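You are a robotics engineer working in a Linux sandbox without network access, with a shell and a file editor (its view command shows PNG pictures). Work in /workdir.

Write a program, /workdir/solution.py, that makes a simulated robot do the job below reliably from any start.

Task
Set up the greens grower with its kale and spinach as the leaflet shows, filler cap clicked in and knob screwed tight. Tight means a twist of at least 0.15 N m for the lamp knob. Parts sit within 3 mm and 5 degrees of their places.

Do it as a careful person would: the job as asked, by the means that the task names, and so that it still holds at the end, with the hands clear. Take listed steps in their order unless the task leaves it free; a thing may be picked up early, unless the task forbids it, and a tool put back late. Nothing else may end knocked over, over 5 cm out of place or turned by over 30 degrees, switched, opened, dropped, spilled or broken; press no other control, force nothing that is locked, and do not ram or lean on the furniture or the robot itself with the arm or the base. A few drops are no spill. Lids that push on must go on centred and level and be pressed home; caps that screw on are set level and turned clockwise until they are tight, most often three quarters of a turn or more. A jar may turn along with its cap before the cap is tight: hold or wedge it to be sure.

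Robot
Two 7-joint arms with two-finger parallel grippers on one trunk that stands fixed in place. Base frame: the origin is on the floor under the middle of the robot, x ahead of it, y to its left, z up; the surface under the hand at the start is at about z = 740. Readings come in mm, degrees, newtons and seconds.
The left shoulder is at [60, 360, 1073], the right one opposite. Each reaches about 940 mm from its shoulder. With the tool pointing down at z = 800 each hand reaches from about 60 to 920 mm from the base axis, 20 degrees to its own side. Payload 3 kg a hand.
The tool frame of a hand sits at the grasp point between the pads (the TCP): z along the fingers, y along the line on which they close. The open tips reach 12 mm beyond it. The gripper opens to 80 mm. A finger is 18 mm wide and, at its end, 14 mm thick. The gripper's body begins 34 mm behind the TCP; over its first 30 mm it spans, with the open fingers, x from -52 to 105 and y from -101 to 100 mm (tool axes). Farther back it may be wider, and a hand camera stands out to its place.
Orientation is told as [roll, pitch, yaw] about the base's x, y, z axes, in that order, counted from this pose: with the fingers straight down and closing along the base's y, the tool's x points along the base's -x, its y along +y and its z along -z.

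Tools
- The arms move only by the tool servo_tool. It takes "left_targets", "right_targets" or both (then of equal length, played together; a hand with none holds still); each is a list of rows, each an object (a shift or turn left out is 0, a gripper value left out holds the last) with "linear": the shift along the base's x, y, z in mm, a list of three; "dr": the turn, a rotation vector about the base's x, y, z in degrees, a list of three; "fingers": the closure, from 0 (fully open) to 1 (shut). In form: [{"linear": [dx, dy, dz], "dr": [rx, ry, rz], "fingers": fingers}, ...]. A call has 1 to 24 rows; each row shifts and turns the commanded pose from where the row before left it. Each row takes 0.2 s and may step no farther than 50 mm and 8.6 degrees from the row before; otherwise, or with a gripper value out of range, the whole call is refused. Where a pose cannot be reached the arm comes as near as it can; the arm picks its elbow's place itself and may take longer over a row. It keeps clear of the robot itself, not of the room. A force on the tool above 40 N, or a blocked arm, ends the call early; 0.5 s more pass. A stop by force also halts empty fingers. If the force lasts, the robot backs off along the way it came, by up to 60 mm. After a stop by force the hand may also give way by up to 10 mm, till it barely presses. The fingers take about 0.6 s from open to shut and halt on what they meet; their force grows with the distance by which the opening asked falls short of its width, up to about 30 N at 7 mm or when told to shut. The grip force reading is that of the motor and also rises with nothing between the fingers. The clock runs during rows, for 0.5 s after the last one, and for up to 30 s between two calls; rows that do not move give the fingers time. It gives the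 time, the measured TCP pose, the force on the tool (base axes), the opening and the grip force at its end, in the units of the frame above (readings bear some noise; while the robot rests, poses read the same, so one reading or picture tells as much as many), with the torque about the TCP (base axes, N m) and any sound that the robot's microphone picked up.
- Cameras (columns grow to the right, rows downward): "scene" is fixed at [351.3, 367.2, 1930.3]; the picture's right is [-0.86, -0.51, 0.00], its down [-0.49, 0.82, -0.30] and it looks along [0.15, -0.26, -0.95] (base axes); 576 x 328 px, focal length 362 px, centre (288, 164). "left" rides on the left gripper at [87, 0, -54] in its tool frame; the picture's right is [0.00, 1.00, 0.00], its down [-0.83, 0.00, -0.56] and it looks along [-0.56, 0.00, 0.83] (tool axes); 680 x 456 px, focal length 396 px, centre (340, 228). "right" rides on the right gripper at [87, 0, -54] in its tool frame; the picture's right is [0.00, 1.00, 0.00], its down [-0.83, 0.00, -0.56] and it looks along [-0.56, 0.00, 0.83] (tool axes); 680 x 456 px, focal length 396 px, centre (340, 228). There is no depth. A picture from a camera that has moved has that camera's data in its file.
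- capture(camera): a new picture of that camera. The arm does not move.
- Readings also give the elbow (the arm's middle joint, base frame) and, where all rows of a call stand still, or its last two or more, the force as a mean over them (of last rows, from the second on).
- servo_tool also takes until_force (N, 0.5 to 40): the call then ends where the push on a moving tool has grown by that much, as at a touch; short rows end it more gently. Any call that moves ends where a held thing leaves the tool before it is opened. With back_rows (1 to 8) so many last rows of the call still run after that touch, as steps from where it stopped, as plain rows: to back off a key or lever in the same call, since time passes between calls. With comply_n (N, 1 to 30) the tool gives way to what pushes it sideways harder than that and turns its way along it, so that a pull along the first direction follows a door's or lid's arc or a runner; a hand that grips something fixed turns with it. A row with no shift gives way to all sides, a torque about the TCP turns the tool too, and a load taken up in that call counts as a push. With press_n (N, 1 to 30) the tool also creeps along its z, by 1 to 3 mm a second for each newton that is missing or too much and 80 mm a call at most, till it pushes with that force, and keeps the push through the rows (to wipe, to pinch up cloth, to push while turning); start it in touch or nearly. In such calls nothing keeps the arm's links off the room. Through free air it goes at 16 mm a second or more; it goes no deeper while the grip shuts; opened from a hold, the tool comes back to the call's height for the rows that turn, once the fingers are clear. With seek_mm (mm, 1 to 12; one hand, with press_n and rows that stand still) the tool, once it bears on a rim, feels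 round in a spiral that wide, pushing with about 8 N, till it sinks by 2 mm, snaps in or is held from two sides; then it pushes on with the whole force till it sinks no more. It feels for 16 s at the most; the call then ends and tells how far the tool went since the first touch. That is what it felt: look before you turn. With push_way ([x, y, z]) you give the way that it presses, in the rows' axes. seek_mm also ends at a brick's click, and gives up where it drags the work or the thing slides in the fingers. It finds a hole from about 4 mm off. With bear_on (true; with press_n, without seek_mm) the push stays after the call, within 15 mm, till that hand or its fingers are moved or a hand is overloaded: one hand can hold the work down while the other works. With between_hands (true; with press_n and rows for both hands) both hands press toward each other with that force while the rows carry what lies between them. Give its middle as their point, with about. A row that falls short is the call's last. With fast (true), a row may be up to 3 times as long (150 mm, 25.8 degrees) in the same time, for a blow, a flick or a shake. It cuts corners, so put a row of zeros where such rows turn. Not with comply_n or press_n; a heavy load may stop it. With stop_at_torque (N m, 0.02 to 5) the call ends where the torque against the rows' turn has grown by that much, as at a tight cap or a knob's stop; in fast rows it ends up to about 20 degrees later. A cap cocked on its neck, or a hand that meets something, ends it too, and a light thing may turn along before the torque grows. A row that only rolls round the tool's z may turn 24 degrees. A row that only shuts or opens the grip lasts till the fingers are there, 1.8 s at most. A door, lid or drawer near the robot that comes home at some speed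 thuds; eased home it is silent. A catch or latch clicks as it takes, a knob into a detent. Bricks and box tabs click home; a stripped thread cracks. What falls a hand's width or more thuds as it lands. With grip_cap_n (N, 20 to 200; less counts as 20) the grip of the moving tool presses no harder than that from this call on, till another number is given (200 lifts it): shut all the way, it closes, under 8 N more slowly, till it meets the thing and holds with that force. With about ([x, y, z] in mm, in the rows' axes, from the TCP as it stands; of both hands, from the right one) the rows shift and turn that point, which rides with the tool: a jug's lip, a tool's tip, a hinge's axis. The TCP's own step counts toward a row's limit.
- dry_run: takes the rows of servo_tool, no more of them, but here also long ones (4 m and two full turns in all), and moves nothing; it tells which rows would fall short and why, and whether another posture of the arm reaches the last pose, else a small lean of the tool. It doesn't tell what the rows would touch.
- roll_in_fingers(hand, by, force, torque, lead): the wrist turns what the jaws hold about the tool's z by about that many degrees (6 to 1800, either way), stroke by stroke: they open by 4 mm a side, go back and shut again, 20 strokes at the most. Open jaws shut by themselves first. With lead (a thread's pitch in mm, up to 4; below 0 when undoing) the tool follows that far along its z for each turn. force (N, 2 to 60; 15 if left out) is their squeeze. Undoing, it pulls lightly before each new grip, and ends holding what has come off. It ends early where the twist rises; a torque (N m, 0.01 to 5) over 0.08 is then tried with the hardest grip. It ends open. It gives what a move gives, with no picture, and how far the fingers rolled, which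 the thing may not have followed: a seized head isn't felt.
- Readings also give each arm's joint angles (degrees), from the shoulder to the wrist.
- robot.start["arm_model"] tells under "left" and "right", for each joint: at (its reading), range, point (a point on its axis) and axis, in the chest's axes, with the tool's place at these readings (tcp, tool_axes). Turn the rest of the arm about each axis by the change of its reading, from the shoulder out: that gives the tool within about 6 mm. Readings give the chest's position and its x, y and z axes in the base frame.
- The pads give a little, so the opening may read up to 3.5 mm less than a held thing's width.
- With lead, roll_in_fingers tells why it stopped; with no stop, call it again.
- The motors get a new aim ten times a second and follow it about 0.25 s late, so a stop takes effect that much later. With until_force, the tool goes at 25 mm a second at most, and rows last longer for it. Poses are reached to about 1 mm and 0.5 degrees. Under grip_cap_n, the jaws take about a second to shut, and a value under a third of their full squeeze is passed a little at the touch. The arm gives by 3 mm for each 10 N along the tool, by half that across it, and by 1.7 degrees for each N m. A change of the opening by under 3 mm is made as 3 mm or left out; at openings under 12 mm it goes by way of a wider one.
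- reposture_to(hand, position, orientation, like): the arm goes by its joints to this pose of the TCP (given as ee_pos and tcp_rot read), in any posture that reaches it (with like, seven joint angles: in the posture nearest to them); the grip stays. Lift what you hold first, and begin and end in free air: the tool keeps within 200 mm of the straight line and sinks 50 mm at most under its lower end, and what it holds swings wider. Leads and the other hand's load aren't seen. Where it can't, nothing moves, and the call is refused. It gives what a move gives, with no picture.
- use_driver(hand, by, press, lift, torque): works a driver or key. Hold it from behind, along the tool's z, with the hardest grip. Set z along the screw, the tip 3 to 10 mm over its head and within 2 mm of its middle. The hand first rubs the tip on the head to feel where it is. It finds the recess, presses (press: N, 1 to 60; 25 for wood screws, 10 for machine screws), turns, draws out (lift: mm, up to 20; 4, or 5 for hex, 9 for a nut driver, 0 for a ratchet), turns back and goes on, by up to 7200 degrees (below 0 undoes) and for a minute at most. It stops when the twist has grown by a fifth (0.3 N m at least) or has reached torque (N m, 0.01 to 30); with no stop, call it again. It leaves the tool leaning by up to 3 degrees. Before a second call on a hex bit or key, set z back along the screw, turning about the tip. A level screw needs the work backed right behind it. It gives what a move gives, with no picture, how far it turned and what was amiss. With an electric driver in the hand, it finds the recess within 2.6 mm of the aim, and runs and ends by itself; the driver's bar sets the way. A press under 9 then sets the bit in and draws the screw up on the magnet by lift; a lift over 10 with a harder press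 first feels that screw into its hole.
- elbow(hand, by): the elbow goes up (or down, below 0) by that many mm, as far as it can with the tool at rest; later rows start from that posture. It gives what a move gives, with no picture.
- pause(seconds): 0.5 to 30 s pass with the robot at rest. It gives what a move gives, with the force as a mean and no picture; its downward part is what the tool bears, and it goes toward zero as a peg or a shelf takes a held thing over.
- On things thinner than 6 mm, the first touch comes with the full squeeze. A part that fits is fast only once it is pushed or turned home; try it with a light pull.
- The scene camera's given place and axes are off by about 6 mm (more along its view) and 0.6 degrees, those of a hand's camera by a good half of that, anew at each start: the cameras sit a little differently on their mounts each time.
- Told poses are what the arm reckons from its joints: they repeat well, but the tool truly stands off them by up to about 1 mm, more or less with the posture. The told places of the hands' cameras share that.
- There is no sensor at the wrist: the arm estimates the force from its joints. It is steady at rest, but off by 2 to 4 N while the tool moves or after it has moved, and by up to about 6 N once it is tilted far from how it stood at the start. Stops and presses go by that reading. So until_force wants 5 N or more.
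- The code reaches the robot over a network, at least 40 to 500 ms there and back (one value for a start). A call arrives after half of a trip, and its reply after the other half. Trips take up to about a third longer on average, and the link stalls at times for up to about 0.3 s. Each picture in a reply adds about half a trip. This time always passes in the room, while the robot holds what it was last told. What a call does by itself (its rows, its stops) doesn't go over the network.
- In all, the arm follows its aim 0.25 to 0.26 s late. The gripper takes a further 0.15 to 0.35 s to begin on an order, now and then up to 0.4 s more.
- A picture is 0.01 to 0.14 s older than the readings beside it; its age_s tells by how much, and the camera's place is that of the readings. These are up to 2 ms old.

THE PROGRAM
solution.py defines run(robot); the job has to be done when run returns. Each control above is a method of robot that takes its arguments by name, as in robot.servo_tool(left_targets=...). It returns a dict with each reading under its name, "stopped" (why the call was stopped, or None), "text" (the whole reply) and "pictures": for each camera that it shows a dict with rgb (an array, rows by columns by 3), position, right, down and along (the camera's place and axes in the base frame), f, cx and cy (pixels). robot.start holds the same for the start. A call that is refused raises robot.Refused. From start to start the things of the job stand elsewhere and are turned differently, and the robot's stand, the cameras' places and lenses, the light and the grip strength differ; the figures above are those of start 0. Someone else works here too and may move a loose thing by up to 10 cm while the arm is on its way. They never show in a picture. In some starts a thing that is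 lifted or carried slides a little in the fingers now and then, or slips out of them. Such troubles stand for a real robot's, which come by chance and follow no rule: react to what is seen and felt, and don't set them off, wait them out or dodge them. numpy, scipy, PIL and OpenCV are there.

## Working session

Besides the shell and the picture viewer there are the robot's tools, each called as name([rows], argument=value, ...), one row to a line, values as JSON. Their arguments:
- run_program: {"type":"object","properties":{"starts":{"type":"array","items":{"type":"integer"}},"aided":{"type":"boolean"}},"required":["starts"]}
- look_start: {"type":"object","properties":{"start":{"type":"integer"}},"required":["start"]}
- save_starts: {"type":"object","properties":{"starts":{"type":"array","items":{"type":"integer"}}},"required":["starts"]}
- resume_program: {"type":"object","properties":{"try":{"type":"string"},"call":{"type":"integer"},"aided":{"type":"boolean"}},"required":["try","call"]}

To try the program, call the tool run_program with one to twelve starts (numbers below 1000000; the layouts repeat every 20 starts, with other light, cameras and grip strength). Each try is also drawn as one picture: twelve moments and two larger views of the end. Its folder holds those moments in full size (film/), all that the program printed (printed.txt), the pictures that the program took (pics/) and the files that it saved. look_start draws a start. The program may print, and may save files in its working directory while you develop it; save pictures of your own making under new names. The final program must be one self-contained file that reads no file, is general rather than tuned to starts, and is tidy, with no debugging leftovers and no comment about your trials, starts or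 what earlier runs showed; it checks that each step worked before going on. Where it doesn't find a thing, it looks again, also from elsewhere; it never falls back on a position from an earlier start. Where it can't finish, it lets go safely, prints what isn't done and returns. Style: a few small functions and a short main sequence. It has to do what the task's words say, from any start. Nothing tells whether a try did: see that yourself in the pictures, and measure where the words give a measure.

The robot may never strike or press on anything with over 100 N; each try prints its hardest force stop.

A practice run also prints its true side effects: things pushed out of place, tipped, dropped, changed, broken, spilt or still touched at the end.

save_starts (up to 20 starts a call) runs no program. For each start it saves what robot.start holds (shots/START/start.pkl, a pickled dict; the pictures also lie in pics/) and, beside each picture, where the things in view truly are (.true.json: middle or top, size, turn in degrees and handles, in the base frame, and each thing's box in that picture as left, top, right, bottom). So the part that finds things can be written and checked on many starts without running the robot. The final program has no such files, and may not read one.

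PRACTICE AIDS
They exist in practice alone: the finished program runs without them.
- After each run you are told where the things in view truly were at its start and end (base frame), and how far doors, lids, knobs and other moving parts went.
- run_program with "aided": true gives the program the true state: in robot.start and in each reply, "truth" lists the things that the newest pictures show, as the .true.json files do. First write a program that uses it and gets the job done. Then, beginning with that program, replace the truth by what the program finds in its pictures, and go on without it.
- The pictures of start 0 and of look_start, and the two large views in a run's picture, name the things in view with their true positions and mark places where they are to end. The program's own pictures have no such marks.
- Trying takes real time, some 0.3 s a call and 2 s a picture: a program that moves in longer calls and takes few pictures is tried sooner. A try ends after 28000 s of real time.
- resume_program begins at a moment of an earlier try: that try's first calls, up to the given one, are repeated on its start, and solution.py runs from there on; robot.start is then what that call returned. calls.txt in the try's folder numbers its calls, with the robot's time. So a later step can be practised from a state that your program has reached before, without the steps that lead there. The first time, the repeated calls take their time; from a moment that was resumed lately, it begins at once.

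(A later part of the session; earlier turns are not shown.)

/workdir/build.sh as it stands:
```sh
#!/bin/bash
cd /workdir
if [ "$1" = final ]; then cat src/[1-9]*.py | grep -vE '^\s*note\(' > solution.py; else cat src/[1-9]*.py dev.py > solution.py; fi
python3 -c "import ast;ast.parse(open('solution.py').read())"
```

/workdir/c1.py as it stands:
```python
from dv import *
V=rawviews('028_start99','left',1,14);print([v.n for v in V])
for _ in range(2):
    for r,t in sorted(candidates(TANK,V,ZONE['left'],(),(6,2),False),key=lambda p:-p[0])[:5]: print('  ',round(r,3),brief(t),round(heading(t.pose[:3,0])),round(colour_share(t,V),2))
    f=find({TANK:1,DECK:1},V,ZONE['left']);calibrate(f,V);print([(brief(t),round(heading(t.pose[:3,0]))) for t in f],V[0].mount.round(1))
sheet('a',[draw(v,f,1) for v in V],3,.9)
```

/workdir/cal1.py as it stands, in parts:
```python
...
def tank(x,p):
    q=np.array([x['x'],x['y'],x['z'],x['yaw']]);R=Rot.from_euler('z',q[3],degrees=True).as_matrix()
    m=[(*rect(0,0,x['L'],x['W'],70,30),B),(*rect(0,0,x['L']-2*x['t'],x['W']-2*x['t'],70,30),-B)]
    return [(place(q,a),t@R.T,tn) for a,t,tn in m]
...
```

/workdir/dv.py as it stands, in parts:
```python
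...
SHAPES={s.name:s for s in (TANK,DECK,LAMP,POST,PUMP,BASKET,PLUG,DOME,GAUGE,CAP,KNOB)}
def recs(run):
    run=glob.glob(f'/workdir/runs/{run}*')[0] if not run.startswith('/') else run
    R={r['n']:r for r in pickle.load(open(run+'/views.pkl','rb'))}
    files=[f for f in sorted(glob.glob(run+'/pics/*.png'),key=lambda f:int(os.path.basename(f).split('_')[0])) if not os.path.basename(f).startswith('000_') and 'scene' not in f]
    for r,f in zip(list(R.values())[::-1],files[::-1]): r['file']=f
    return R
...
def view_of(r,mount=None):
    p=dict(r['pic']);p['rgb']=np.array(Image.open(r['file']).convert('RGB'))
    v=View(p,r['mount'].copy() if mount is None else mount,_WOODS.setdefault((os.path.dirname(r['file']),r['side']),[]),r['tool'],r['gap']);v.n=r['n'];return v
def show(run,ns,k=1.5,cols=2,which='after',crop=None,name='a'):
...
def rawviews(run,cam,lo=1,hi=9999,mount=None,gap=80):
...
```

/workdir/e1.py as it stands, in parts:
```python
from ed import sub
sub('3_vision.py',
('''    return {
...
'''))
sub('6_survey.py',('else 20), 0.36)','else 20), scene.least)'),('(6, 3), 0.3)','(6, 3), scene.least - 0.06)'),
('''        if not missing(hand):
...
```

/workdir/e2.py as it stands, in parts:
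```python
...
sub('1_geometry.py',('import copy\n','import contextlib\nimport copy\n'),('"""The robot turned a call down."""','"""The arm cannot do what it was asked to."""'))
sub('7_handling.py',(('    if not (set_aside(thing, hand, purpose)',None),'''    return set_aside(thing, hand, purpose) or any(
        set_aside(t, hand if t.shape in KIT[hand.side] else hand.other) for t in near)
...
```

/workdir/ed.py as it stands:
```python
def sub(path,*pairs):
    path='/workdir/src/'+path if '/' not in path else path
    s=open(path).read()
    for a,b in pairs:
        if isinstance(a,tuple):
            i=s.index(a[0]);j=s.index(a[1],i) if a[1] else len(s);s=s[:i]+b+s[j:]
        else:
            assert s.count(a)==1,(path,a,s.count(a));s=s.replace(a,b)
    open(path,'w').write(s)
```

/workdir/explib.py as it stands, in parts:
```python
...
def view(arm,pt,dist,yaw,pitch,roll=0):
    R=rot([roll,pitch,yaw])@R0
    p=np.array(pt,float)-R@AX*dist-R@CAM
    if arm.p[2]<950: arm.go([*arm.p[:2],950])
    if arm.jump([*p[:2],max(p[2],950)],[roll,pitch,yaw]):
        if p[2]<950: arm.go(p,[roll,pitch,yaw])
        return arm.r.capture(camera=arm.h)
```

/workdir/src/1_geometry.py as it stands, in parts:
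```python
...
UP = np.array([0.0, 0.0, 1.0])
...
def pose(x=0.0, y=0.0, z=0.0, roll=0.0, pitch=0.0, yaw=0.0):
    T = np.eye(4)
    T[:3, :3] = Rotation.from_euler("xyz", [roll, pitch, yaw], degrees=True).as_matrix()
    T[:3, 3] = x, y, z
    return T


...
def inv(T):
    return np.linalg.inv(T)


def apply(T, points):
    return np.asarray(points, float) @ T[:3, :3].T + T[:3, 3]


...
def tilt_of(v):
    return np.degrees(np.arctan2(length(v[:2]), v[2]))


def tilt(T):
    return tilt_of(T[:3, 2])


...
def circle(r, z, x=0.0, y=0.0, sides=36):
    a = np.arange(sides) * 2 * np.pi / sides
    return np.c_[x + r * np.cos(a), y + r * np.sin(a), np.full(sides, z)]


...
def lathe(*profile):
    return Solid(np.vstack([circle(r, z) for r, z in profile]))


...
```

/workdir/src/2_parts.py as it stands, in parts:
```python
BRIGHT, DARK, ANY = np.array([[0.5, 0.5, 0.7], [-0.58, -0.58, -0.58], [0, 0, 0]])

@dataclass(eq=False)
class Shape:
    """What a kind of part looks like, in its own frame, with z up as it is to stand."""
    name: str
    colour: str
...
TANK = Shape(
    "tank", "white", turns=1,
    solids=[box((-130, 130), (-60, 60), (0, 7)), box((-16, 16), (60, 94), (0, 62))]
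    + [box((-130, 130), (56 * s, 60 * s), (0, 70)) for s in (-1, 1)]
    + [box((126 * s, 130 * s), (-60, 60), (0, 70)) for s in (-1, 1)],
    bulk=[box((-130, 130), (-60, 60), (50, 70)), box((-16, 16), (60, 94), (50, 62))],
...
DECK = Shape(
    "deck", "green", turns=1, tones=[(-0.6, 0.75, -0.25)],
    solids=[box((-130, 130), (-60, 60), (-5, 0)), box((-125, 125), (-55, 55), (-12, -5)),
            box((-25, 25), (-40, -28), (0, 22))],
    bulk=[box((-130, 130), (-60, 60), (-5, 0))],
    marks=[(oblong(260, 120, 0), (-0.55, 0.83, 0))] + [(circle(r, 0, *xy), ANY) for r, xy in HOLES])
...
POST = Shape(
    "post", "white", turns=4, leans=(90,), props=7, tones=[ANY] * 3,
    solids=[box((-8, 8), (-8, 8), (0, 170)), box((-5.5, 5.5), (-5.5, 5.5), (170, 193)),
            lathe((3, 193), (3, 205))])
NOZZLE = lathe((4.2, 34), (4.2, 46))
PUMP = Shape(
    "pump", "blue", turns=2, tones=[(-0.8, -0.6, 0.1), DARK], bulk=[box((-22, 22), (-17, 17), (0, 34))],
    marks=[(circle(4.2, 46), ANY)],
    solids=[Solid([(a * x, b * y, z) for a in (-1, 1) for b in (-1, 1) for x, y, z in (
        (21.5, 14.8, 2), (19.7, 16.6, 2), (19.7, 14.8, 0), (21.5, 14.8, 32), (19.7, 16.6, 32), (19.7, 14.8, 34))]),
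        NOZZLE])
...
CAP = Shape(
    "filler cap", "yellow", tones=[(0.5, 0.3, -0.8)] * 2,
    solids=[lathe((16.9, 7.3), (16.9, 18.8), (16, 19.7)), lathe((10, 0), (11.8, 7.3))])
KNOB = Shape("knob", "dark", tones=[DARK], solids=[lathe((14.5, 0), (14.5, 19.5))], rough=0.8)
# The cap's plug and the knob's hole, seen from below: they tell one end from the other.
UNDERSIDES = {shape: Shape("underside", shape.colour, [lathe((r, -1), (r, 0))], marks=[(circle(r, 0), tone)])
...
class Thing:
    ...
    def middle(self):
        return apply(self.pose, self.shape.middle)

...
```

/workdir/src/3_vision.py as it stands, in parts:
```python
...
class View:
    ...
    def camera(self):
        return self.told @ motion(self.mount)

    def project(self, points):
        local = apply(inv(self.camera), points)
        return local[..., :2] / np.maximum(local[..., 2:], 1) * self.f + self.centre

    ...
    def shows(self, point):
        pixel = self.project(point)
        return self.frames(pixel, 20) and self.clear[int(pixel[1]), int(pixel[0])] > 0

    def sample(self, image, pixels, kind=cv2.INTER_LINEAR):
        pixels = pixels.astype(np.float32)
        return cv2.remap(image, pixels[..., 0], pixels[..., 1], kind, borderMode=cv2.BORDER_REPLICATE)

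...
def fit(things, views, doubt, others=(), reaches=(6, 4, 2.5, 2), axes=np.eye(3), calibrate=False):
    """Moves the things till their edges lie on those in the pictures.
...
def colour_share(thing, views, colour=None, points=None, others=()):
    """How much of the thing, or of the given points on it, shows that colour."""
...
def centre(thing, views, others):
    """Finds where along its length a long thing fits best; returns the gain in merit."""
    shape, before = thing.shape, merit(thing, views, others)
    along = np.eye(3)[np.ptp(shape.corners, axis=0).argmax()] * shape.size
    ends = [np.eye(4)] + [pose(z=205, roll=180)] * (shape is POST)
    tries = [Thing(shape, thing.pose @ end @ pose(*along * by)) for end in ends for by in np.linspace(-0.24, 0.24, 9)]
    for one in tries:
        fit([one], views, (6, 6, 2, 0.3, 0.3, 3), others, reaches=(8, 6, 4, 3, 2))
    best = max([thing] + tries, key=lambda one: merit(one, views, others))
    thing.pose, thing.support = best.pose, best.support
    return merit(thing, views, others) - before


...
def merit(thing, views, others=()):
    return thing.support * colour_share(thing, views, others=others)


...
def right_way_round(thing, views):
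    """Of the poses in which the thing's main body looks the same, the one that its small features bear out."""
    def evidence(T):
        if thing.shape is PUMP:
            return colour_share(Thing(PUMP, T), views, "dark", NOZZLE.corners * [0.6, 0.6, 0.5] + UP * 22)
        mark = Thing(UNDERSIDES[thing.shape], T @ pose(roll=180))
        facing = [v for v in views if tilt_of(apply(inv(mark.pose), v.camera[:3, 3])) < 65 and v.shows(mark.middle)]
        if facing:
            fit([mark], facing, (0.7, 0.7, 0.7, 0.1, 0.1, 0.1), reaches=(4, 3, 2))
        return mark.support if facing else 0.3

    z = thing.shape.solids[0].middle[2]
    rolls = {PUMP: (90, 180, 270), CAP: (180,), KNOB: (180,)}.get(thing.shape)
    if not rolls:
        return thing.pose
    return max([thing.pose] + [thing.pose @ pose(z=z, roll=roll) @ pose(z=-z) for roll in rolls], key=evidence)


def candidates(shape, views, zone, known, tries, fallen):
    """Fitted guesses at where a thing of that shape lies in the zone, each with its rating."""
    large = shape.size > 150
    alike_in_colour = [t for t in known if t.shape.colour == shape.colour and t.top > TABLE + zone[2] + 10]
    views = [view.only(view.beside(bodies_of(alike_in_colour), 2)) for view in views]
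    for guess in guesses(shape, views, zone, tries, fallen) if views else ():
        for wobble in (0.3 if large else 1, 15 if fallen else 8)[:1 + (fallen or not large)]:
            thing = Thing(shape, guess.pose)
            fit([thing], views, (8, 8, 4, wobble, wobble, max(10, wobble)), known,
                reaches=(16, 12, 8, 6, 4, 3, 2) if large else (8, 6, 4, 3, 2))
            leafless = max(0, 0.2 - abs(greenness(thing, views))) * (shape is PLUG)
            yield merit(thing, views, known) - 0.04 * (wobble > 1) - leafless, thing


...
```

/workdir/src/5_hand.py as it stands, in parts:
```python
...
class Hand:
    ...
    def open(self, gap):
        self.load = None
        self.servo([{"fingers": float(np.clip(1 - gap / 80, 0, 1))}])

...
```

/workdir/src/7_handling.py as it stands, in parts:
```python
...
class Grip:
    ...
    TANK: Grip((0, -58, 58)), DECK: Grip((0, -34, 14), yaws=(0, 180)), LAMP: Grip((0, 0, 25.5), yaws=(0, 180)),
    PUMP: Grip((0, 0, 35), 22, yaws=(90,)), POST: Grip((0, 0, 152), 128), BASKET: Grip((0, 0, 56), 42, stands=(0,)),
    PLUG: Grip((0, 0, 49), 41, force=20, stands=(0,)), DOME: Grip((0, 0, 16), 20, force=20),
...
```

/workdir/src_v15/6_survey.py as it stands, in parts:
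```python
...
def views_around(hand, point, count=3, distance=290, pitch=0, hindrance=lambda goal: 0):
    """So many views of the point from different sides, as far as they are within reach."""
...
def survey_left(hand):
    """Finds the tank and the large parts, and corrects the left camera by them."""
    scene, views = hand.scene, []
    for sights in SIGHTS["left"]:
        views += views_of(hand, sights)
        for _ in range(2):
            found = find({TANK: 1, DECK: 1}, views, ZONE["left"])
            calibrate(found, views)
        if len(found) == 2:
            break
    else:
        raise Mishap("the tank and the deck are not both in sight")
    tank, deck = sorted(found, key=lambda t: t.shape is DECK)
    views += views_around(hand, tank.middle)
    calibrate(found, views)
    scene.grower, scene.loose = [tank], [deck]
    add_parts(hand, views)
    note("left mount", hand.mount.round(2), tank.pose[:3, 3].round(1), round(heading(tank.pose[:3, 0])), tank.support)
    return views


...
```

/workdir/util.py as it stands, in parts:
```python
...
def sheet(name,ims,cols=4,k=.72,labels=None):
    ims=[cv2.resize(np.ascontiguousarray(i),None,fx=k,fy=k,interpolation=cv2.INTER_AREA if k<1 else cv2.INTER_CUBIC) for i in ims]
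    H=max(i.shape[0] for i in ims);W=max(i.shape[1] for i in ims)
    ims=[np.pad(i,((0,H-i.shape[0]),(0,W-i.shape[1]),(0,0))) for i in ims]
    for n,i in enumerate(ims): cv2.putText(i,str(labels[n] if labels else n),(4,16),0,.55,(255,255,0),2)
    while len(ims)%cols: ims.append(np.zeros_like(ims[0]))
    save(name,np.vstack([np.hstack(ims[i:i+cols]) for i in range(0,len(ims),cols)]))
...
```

View /workdir/v/a.png

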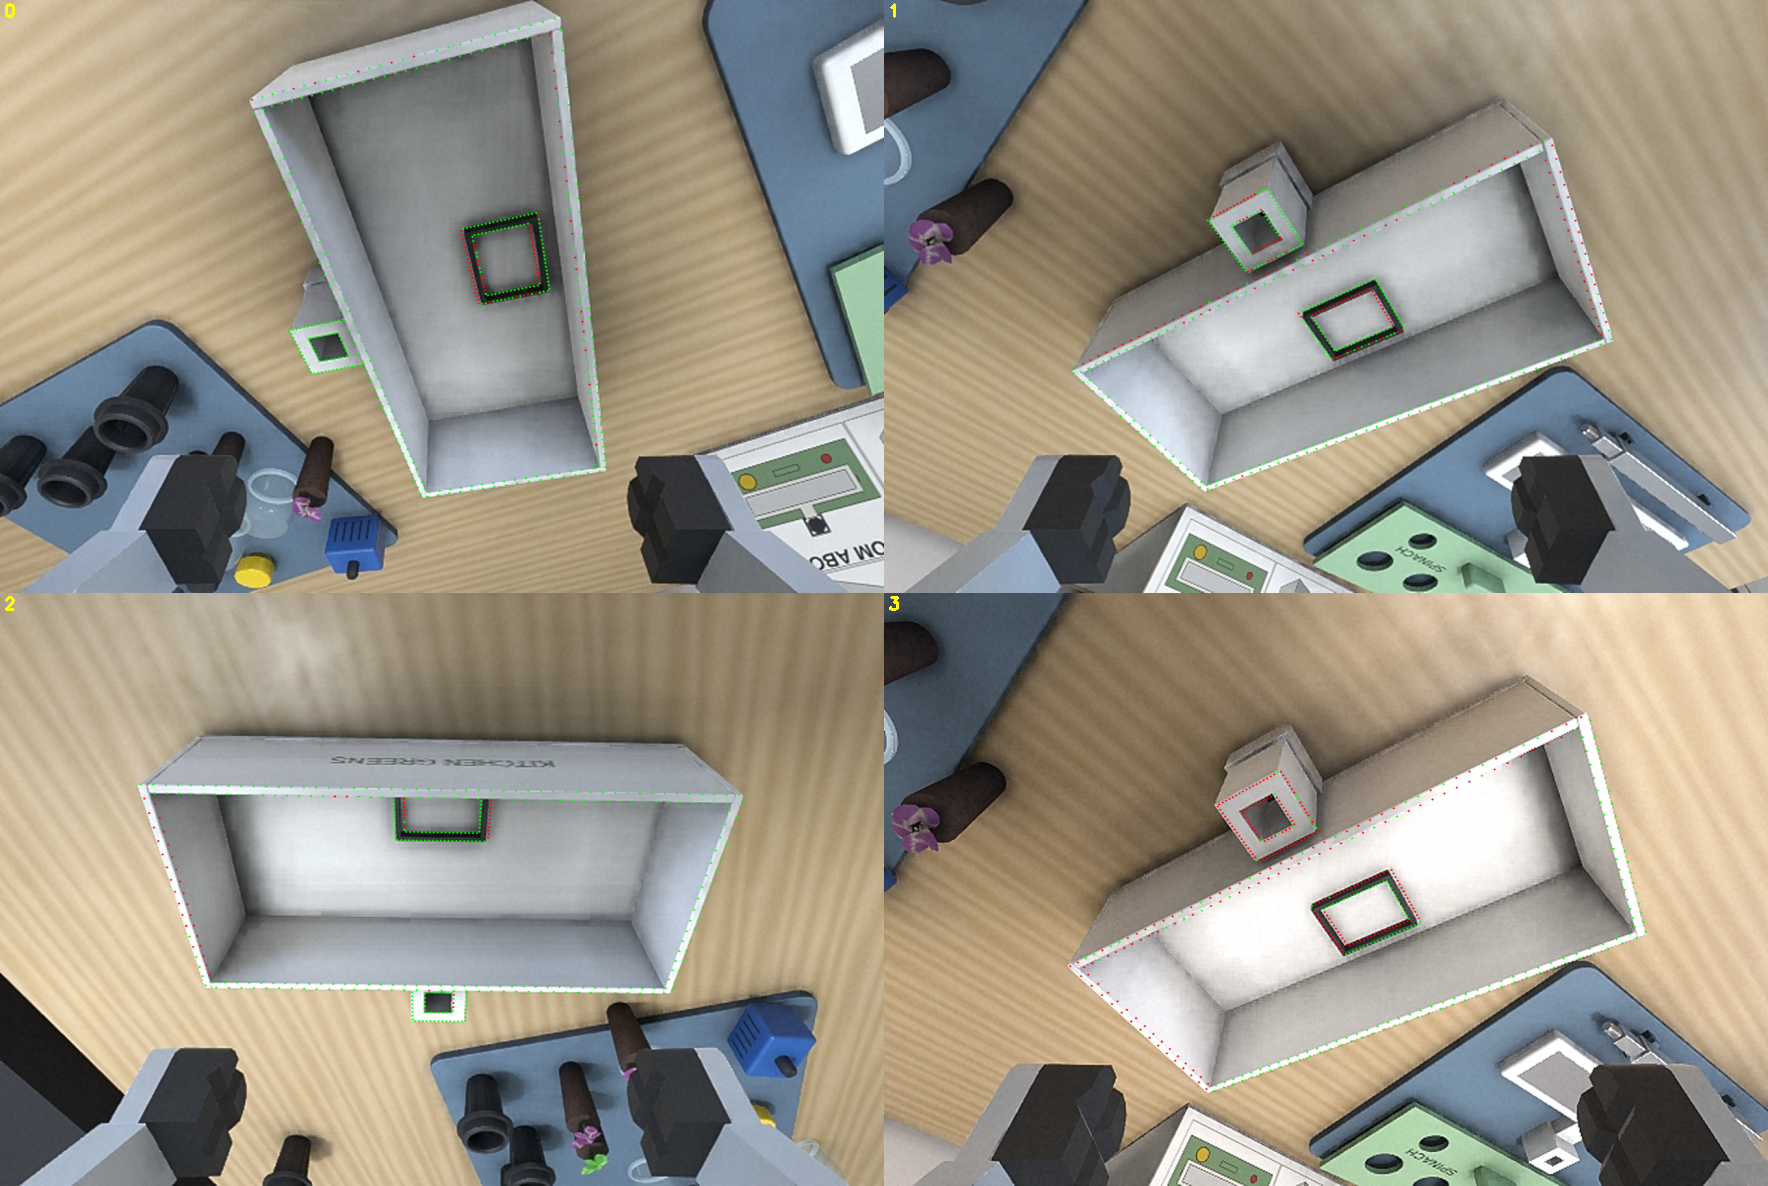

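```bash
cd /workdir && python3 - <<'E'
from ed import sub
sub('3_vision.py',('''    """Finds where along its length a long thing fits best; returns the gain in merit."""''','''    """Finds where along its length, and which way round, a long thing fits best; returns the gain in merit."""'''),
('''    ends = [np.eye(4)] + [pose(z=205, roll=180)] * (shape is POST)
''','''    ends = [np.eye(4)] + [pose(z=205, roll=180)] * (shape is POST) + [pose(yaw=180)] * (shape in (TANK, DECK))
'''))
sub('6_survey.py',('''    views += views_around(hand, tank.middle)
    calibrate''','''    views += views_around(hand, tank.middle)
    centre(tank, views, [deck])
    calibrate'''))
E
python3 c1.py | grep "^\["; cat > c4.py <<'E'
from dv import *
def ev(T,views):
    a=colour_share(Thing(PUMP, T), views, "dark", NOZZLE.corners * [0.6, 0.6, 0.5] + UP * 22)
    nz=Thing(Shape('n','dark',[NOZZLE,PUMP.solids[0]],[DARK],[(circle(4.2,46),ANY)]),T);fit([nz],views,(.7,.7,.7,.1,.1,.1),reaches=(4,3,2))
    nz2=Thing(Shape('n','dark',[NOZZLE],[DARK],[(circle(4.2,46),ANY)]),T);fit([nz2],views,(.7,.7,.7,.1,.1,.1),reaches=(4,3,2))
    pts=NOZZLE.corners * [0.6, 0.6, 0.5] + UP * 22
    lum=lambda P:np.mean([v.sample(v.rgb,v.project(apply(T,P))[None]).max(-1).mean() for v in views])
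    return '%.2f/%.2f/%.2f'%(a,nz2.support,lum(pts)/lum(PUMP.probes))
def rep(name,T,V): print(name,round(tilt(T)),[ev(T@pose(z=17,roll=r)@pose(z=-17),V) for r in (0,90,180,270)])
for n in (59,78,97,115):
    V=rawviews('028_start99','right',26,44);v=rawviews('028_start99','right',n,n)[0];v.woods+=V[0].woods
    t=Thing(PUMP,pose(763,-132,748,yaw=-90));fit([t],[v],(8,8,6,.2,.2,4),reaches=(30,20,12,8,5,3,2));rep('99 %d %.2f'%(n,t.support),t.pose,[v])
for run in sorted(glob.glob('runs/02[127]*')):
    if not os.path.exists(run+'/views.pkl'): continue
    R=recs('/workdir/'+run)
    for n,r in R.items():
        fs=[f for f in r['fits'] if f['name']=='pump' and f['doubt'][0]==4]
        if fs: rep(run[5:]+' %d'%n,fs[0]['after'],[view_of(r)])
E
python3 c4.py
```

```text
[3, 6, 8, 11, 14]
[(('tan', 598, 28, 775, 0, 0.98), 12), (('dec', 716, 300, 765, 0, 0.75), -95)] [ -1.4   0.2 -11.1  -0.2  -0.    0. ]
[(('tan', 598, 28, 775, 0, 0.98), 12), (('dec', 716, 300, 765, 0, 0.75), -95)] [ -1.4   0.2 -11.1  -0.2  -0.    0. ]
99 59 0.94 0 ['0.79/0.59/0.40', '0.00/0.02/0.72', '0.01/0.19/0.79', '0.81/0.37/0.43']
99 78 0.86 0 ['0.81/0.65/0.54', '0.95/0.42/0.27', '0.10/0.03/0.52', '0.05/0.03/0.49']
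99 97 0.94 0 ['0.81/0.52/0.49', '0.01/0.10/0.56', '0.02/0.13/0.60', '0.47/0.13/0.46']
99 115 0.96 0 ['0.86/0.59/0.41', '0.00/0.06/0.72', '0.00/0.15/0.80', '0.78/0.23/0.48']
021_start70 38 0 ['0.90/0.55/0.37', '0.00/0.00/0.82', '0.01/0.04/0.83', '0.85/0.06/0.41']
021_start86 54 0 ['0.89/0.56/0.37', '0.00/0.02/0.74', '0.00/0.19/0.82', '0.71/0.17/0.48']
021_start88 54 0 ['0.99/0.75/0.42', '0.00/0.09/0.67', '0.00/0.00/0.96', '0.00/0.28/1.69']
021_start89 38 0 ['0.97/0.58/0.38', '0.00/0.00/0.77', '0.00/0.21/0.83', '0.96/0.25/0.39']
022_start108 60 0 ['0.96/0.64/0.45', '0.06/0.16/0.65', '0.00/0.00/0.97', '0.00/0.12/1.76']
022_start108 83 0 ['0.93/0.66/0.55', '0.00/0.21/1.23', '0.00/0.04/0.76', '0.00/0.24/1.91']
022_start108 106 0 ['1.00/0.60/0.46', '0.13/0.21/1.22', '0.00/0.07/0.89', '0.00/0.15/1.86']
022_start108 129 0 ['0.97/0.59/0.45', '0.13/0.38/1.06', '0.00/0.04/0.96', '0.00/0.09/1.87']
022_start108 152 0 ['0.97/0.57/0.43', '0.03/0.06/0.82', '0.07/0.35/0.75', '0.72/0.10/0.52']
022_start71 54 0 ['0.94/0.68/0.53', '0.09/0.02/0.34', '0.00/0.22/0.81', '0.19/0.16/1.00']
022_start72 54 0 ['0.83/0.66/0.55', '0.04/0.13/0.31', '0.00/0.13/0.81', '0.03/0.03/1.07']
022_start73 38 0 ['0.90/0.57/0.36', '0.00/0.00/0.78', '0.00/0.22/0.87', '0.71/0.03/0.46']
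022_start74 38 0 ['0.95/0.57/0.40', '0.00/0.00/0.76', '0.00/0.22/0.71', '0.75/0.23/0.52']
022_start75 54 0 ['0.98/0.56/0.39', '0.00/0.03/0.66', '0.00/0.00/1.01', '0.04/0.05/1.36']
022_start75 77 0 ['0.99/0.54/0.41', '0.59/0.00/0.50', '0.11/0.04/0.53', '0.69/0.13/0.72']
022_start76 60 0 ['0.96/0.67/0.48', '0.00/0.04/0.52', '0.00/0.00/0.79', '0.76/0.06/0.71']
022_start76 82 0 ['0.99/0.52/0.40', '0.00/0.00/0.75', '0.00/0.15/0.74', '0.81/0.12/0.50']
022_start77 70 0 ['0.99/0.59/0.43', '0.00/0.00/0.84', '0.00/0.00/0.80', '0.00/0.00/1.38']
022_start77 93 0 ['1.00/0.75/0.40', '0.67/0.05/0.77', '0.00/0.00/1.05', '0.00/0.00/1.19']
022_start77 120 0 ['1.00/0.73/0.41', '0.62/0.05/0.77', '0.00/0.00/1.05', '0.00/0.00/1.17']
027_start80 38 0 ['0.92/0.49/0.38', '0.02/0.08/0.81', '0.03/0.24/0.87', '0.75/0.26/0.46']
027_start81 46 0 ['0.90/0.62/0.38', '0.00/0.00/0.80', '0.01/0.12/0.91', '0.74/0.10/0.50']
027_start83 54 0 ['0.61/0.77/0.54', '0.07/0.04/0.39', '0.00/0.12/0.80', '0.04/0.19/0.93']
027_start84 38 0 ['0.85/0.56/0.38', '0.00/0.11/0.80', '0.00/0.23/0.79', '0.79/0.20/0.44']
027_start84 68 13 ['0.98/0.76/0.45', '0.00/0.26/1.75', '0.15/0.17/0.66', '0.00/0.30/1.67']
027_start85 54 0 ['0.31/0.59/0.54', '0.00/0.02/0.39', '0.00/0.00/0.83', '0.00/0.06/0.93']
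```

```bash
cd /workdir && python3 - <<'E'
from ed import sub
sub('2_parts.py',(("# The cap's plug and the knob's hole","\n\n@dataclass(eq=False)\nclass Thing"),'''# Small features that tell which way up a part is: their shape, their pose on it, and how obliquely they still show.
TELLTALES = {
    PUMP: (Shape("nozzle", "dark", [NOZZLE], [DARK], PUMP.marks), pose(), 100),
    CAP: (Shape("spigot", "yellow", [lathe((11, -1), (11, 0))], marks=[(circle(11, 0), ANY)]), pose(roll=180), 65),
    KNOB: (Shape("hole", "dark", [lathe((3.3, -1), (3.3, 0))], marks=[(circle(3.3, 0), DARK)]), pose(roll=180), 65)}
'''))
sub('3_vision.py',(('    def evidence(T):','\n\ndef candidates'),'''    def evidence(T):
        shape, place, slant = TELLTALES[thing.shape]
        mark = Thing(shape, T @ place)
        facing = [view for view in views
                  if tilt_of(apply(inv(mark.pose), view.camera[:3, 3])) < slant and view.shows(mark.middle)]
        if facing:
            fit([mark], facing, (0.7, 0.7, 0.7, 0.1, 0.1, 0.1), reaches=(4, 3, 2))
        return (mark.support if facing else 0.3) + 0.05 * (T is thing.pose)

    if thing.shape not in TELLTALES:
        return thing.pose
    z, rolls = thing.shape.solids[0].middle[2], (90, 180, 270) if thing.shape is PUMP else (180,)
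    return max([thing.pose] + [thing.pose @ pose(z=z, roll=roll) @ pose(z=-z) for roll in rolls], key=evidence)
'''))
E
cat > c5.py <<'E'
from dv import *
bad=0;n_=0
for run in sorted(glob.glob('runs/02[1-7]*')+glob.glob('runs/01[6-9]*')):
    if not os.path.exists(run+'/views.pkl'): continue
    R=recs('/workdir/'+run)
    for n,r in R.items():
        for f in r['fits']:
            if f['name'] in('pump','filler cap','knob') and f['doubt'][0]==4 and 'file' in r:
                t=Thing(SHAPES[f['name']],f['after']);n_+=1
                if right_way_round(t,[view_of(r)]) is not t.pose: print(run,n,f['name'],round(tilt(t.pose)))
print(n_)
E
python3 c5.py; sed -n '/^def spread/,/^def visible_edges/p' src/3_vision.py; grep -v capture runs/028_start102/calls.txt | wc -l
```

```text
85
def spread(loop, view):
    """Points along a closed loop, a few pixels apart, and their outward normals in the picture."""
    pixels = view.project(loop)
    sides = np.roll(pixels, -1, 0) - pixels
    ends = np.cumsum(length(sides))
    count = int(np.clip(ends[-1] / 3, 8, 120))
    at = (np.arange(count) + 0.5) * ends[-1] / count
    side = np.searchsorted(ends, at)
    left = ((ends[side] - at) / length(sides[side]))[:, None]
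    sense = np.sign(cv2.contourArea(pixels.astype(np.float32), True))
    normals = sides[side, ::-1] * [sense, -sense] / length(sides[side])[:, None]
    return loop[side] * left + np.roll(loop, -1, 0)[side] * (1 - left), normals


def visible_edges(thing, view, others):
367
```

```bash
cd /workdir && cat > c2.py <<'E'
from dv import *
import sys
run,cam,lo,hi=sys.argv[1:5]
V=rawviews(run,cam,int(lo),int(hi));print([v.n for v in V])
sheet('a',[v.rgb.astype(np.uint8) for v in V[:30]],6,.45,[v.n for v in V])
E
python3 c2.py 028_start102 right 130 270
```

```text
[149, 159, 161, 164, 166, 168, 172, 180, 182, 188, 193, 201, 203, 208, 214, 221, 223, 229, 234, 241, 243, 249, 254, 262, 264, 269]
```

View /workdir/v/a.png

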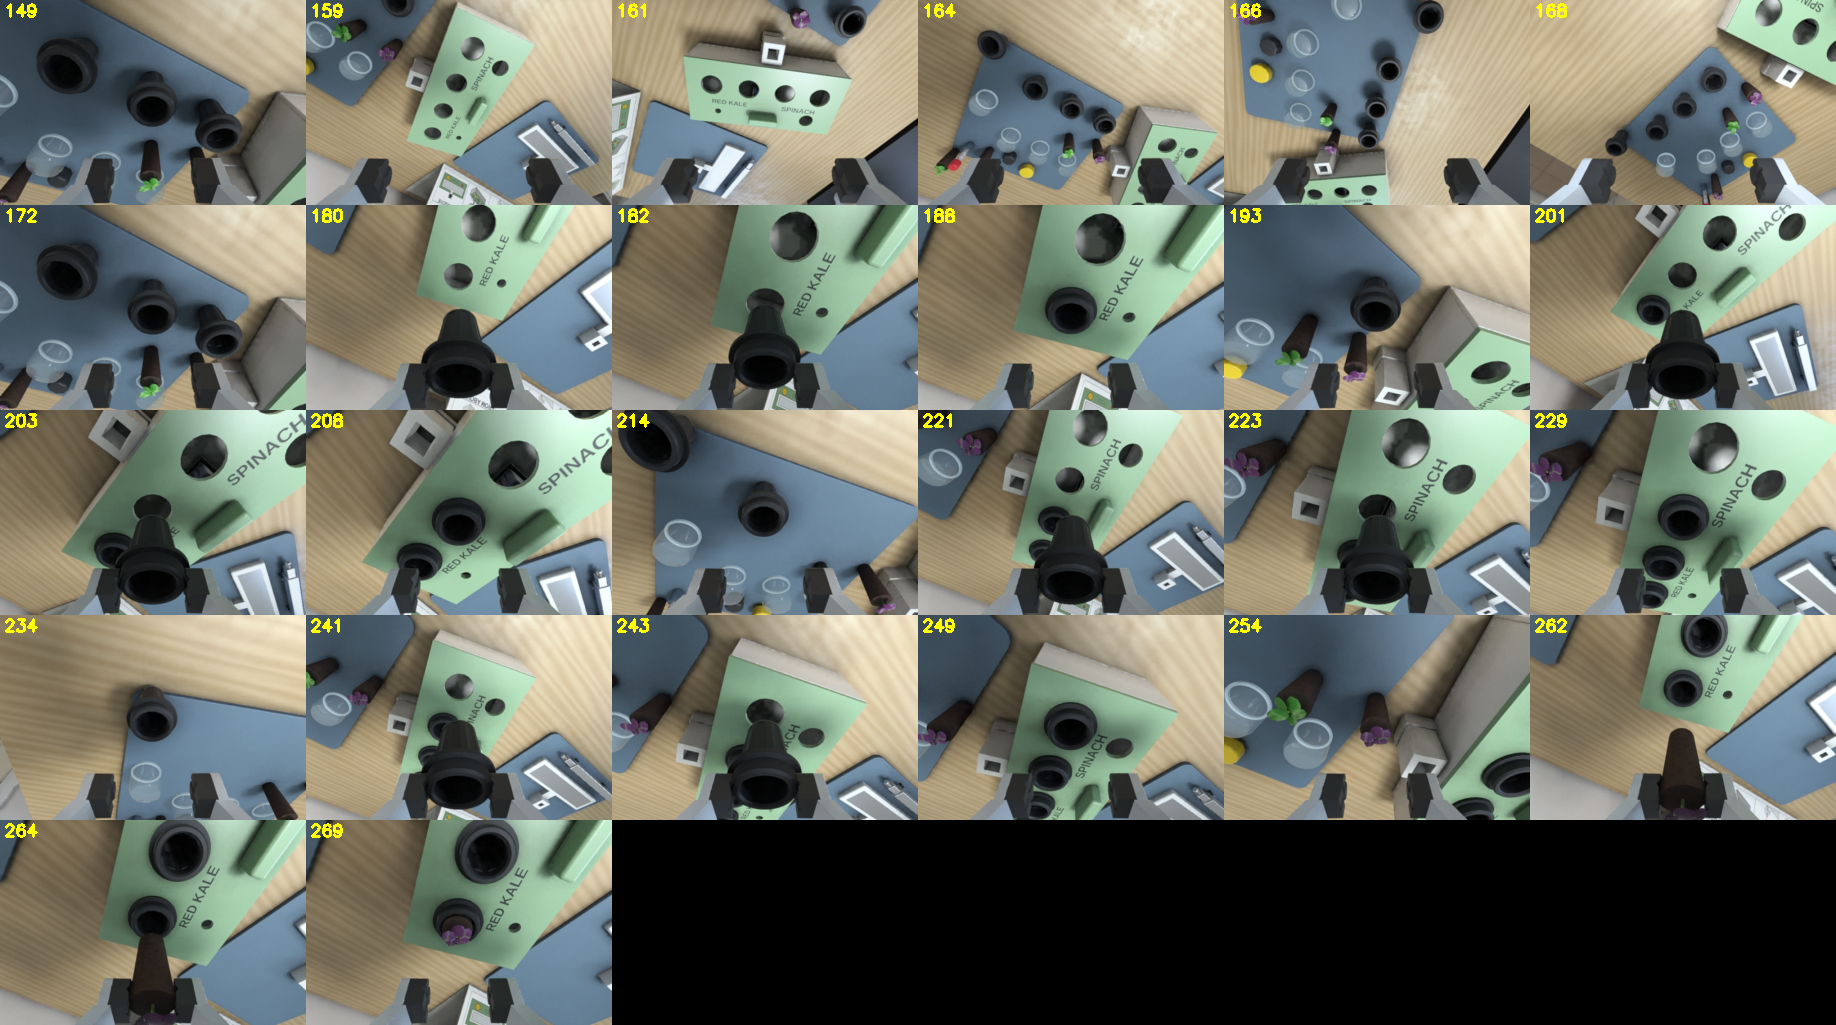

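```bash
cd /workdir && python3 - <<'E'
import glob,re,collections
G=collections.defaultdict(list)
for f in sorted(glob.glob('runs/02[127]*/log.txt')):
    name=None;f0=None
    for l in open(f):
        m=re.search(r'STEP \d+ (.*) after',l)
        if m: name=m.group(1).split()[-1]
        m=re.search(r"'f': ([\d.]+)\}.*?\[.*?, .*?, (.*?)\] \[.*?, (.*?), .*? g ([\d.]+)",l)
        if m and name:
            if m.group(1)=='1.0': G[name].append((round(float(m.group(4))-(80*(1-f0)-10),1),float(m.group(4))))
            else: f0=float(m.group(1))
for k,v in G.items(): print(k,len(v),sorted(x[0] for x in v)[:4],sorted(x[0] for x in v)[-4:],collections.Counter(round(x[1]) for x in v).most_common(6))
E
```

```text
pump 25 [-1.7, -1.6, -0.2, 0.2] [0.8, 0.9, 0.9, 0.9] [(44, 13), (34, 5), (43, 5), (35, 1), (36, 1)]
deck 17 [-0.5, -0.5, -0.4, -0.4] [-0.3, -0.2, -0.2, -0.2] [(12, 17)]
basket 64 [-1.4, -1.4, -1.4, -1.4] [0.2, 0.2, 0.2, 0.2] [(35, 26), (36, 21), (34, 16), (43, 1)]
plug 73 [-4.7, -1.4, -1.4, -1.4] [-0.4, -0.4, -0.3, -0.3] [(24, 72), (22, 1)]
dome 64 [-2.6, -2.2, -2.2, -2.2] [-0.8, -0.8, -0.8, -0.6] [(42, 48), (43, 12), (41, 4)]
gauge 16 [-0.9, -0.7, -0.7, -0.7] [-0.4, -0.4, -0.4, -0.2] [(17, 11), (16, 5)]
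cap 17 [-2.4, -2.1, -2.1, -2.1] [-2.0, -1.9, -1.9, -1.8] [(32, 17)]
post 21 [-3.2, -2.3, -1.8, -1.3] [-0.8, -0.8, -0.8, -0.8] [(15, 12), (16, 9)]
lamp 18 [-0.3, -0.3, -0.3, -0.2] [0.0, 0.0, 0.0, 0.0] [(30, 18)]
knob 17 [-0.8, -0.6, -0.5, -0.4] [-0.0, 0.1, 0.1, 0.2] [(29, 16), (28, 1)]
```

```bash
cd /workdir && python3 - <<'E'
from ed import sub
sub('7_handling.py',('Grip((0, 0, 56), 42','Grip((0, 0, 57), 42'))
E
./build.sh final; awk 'length>120{print FNR": "length}' solution.py
```

```text
(no output)
```

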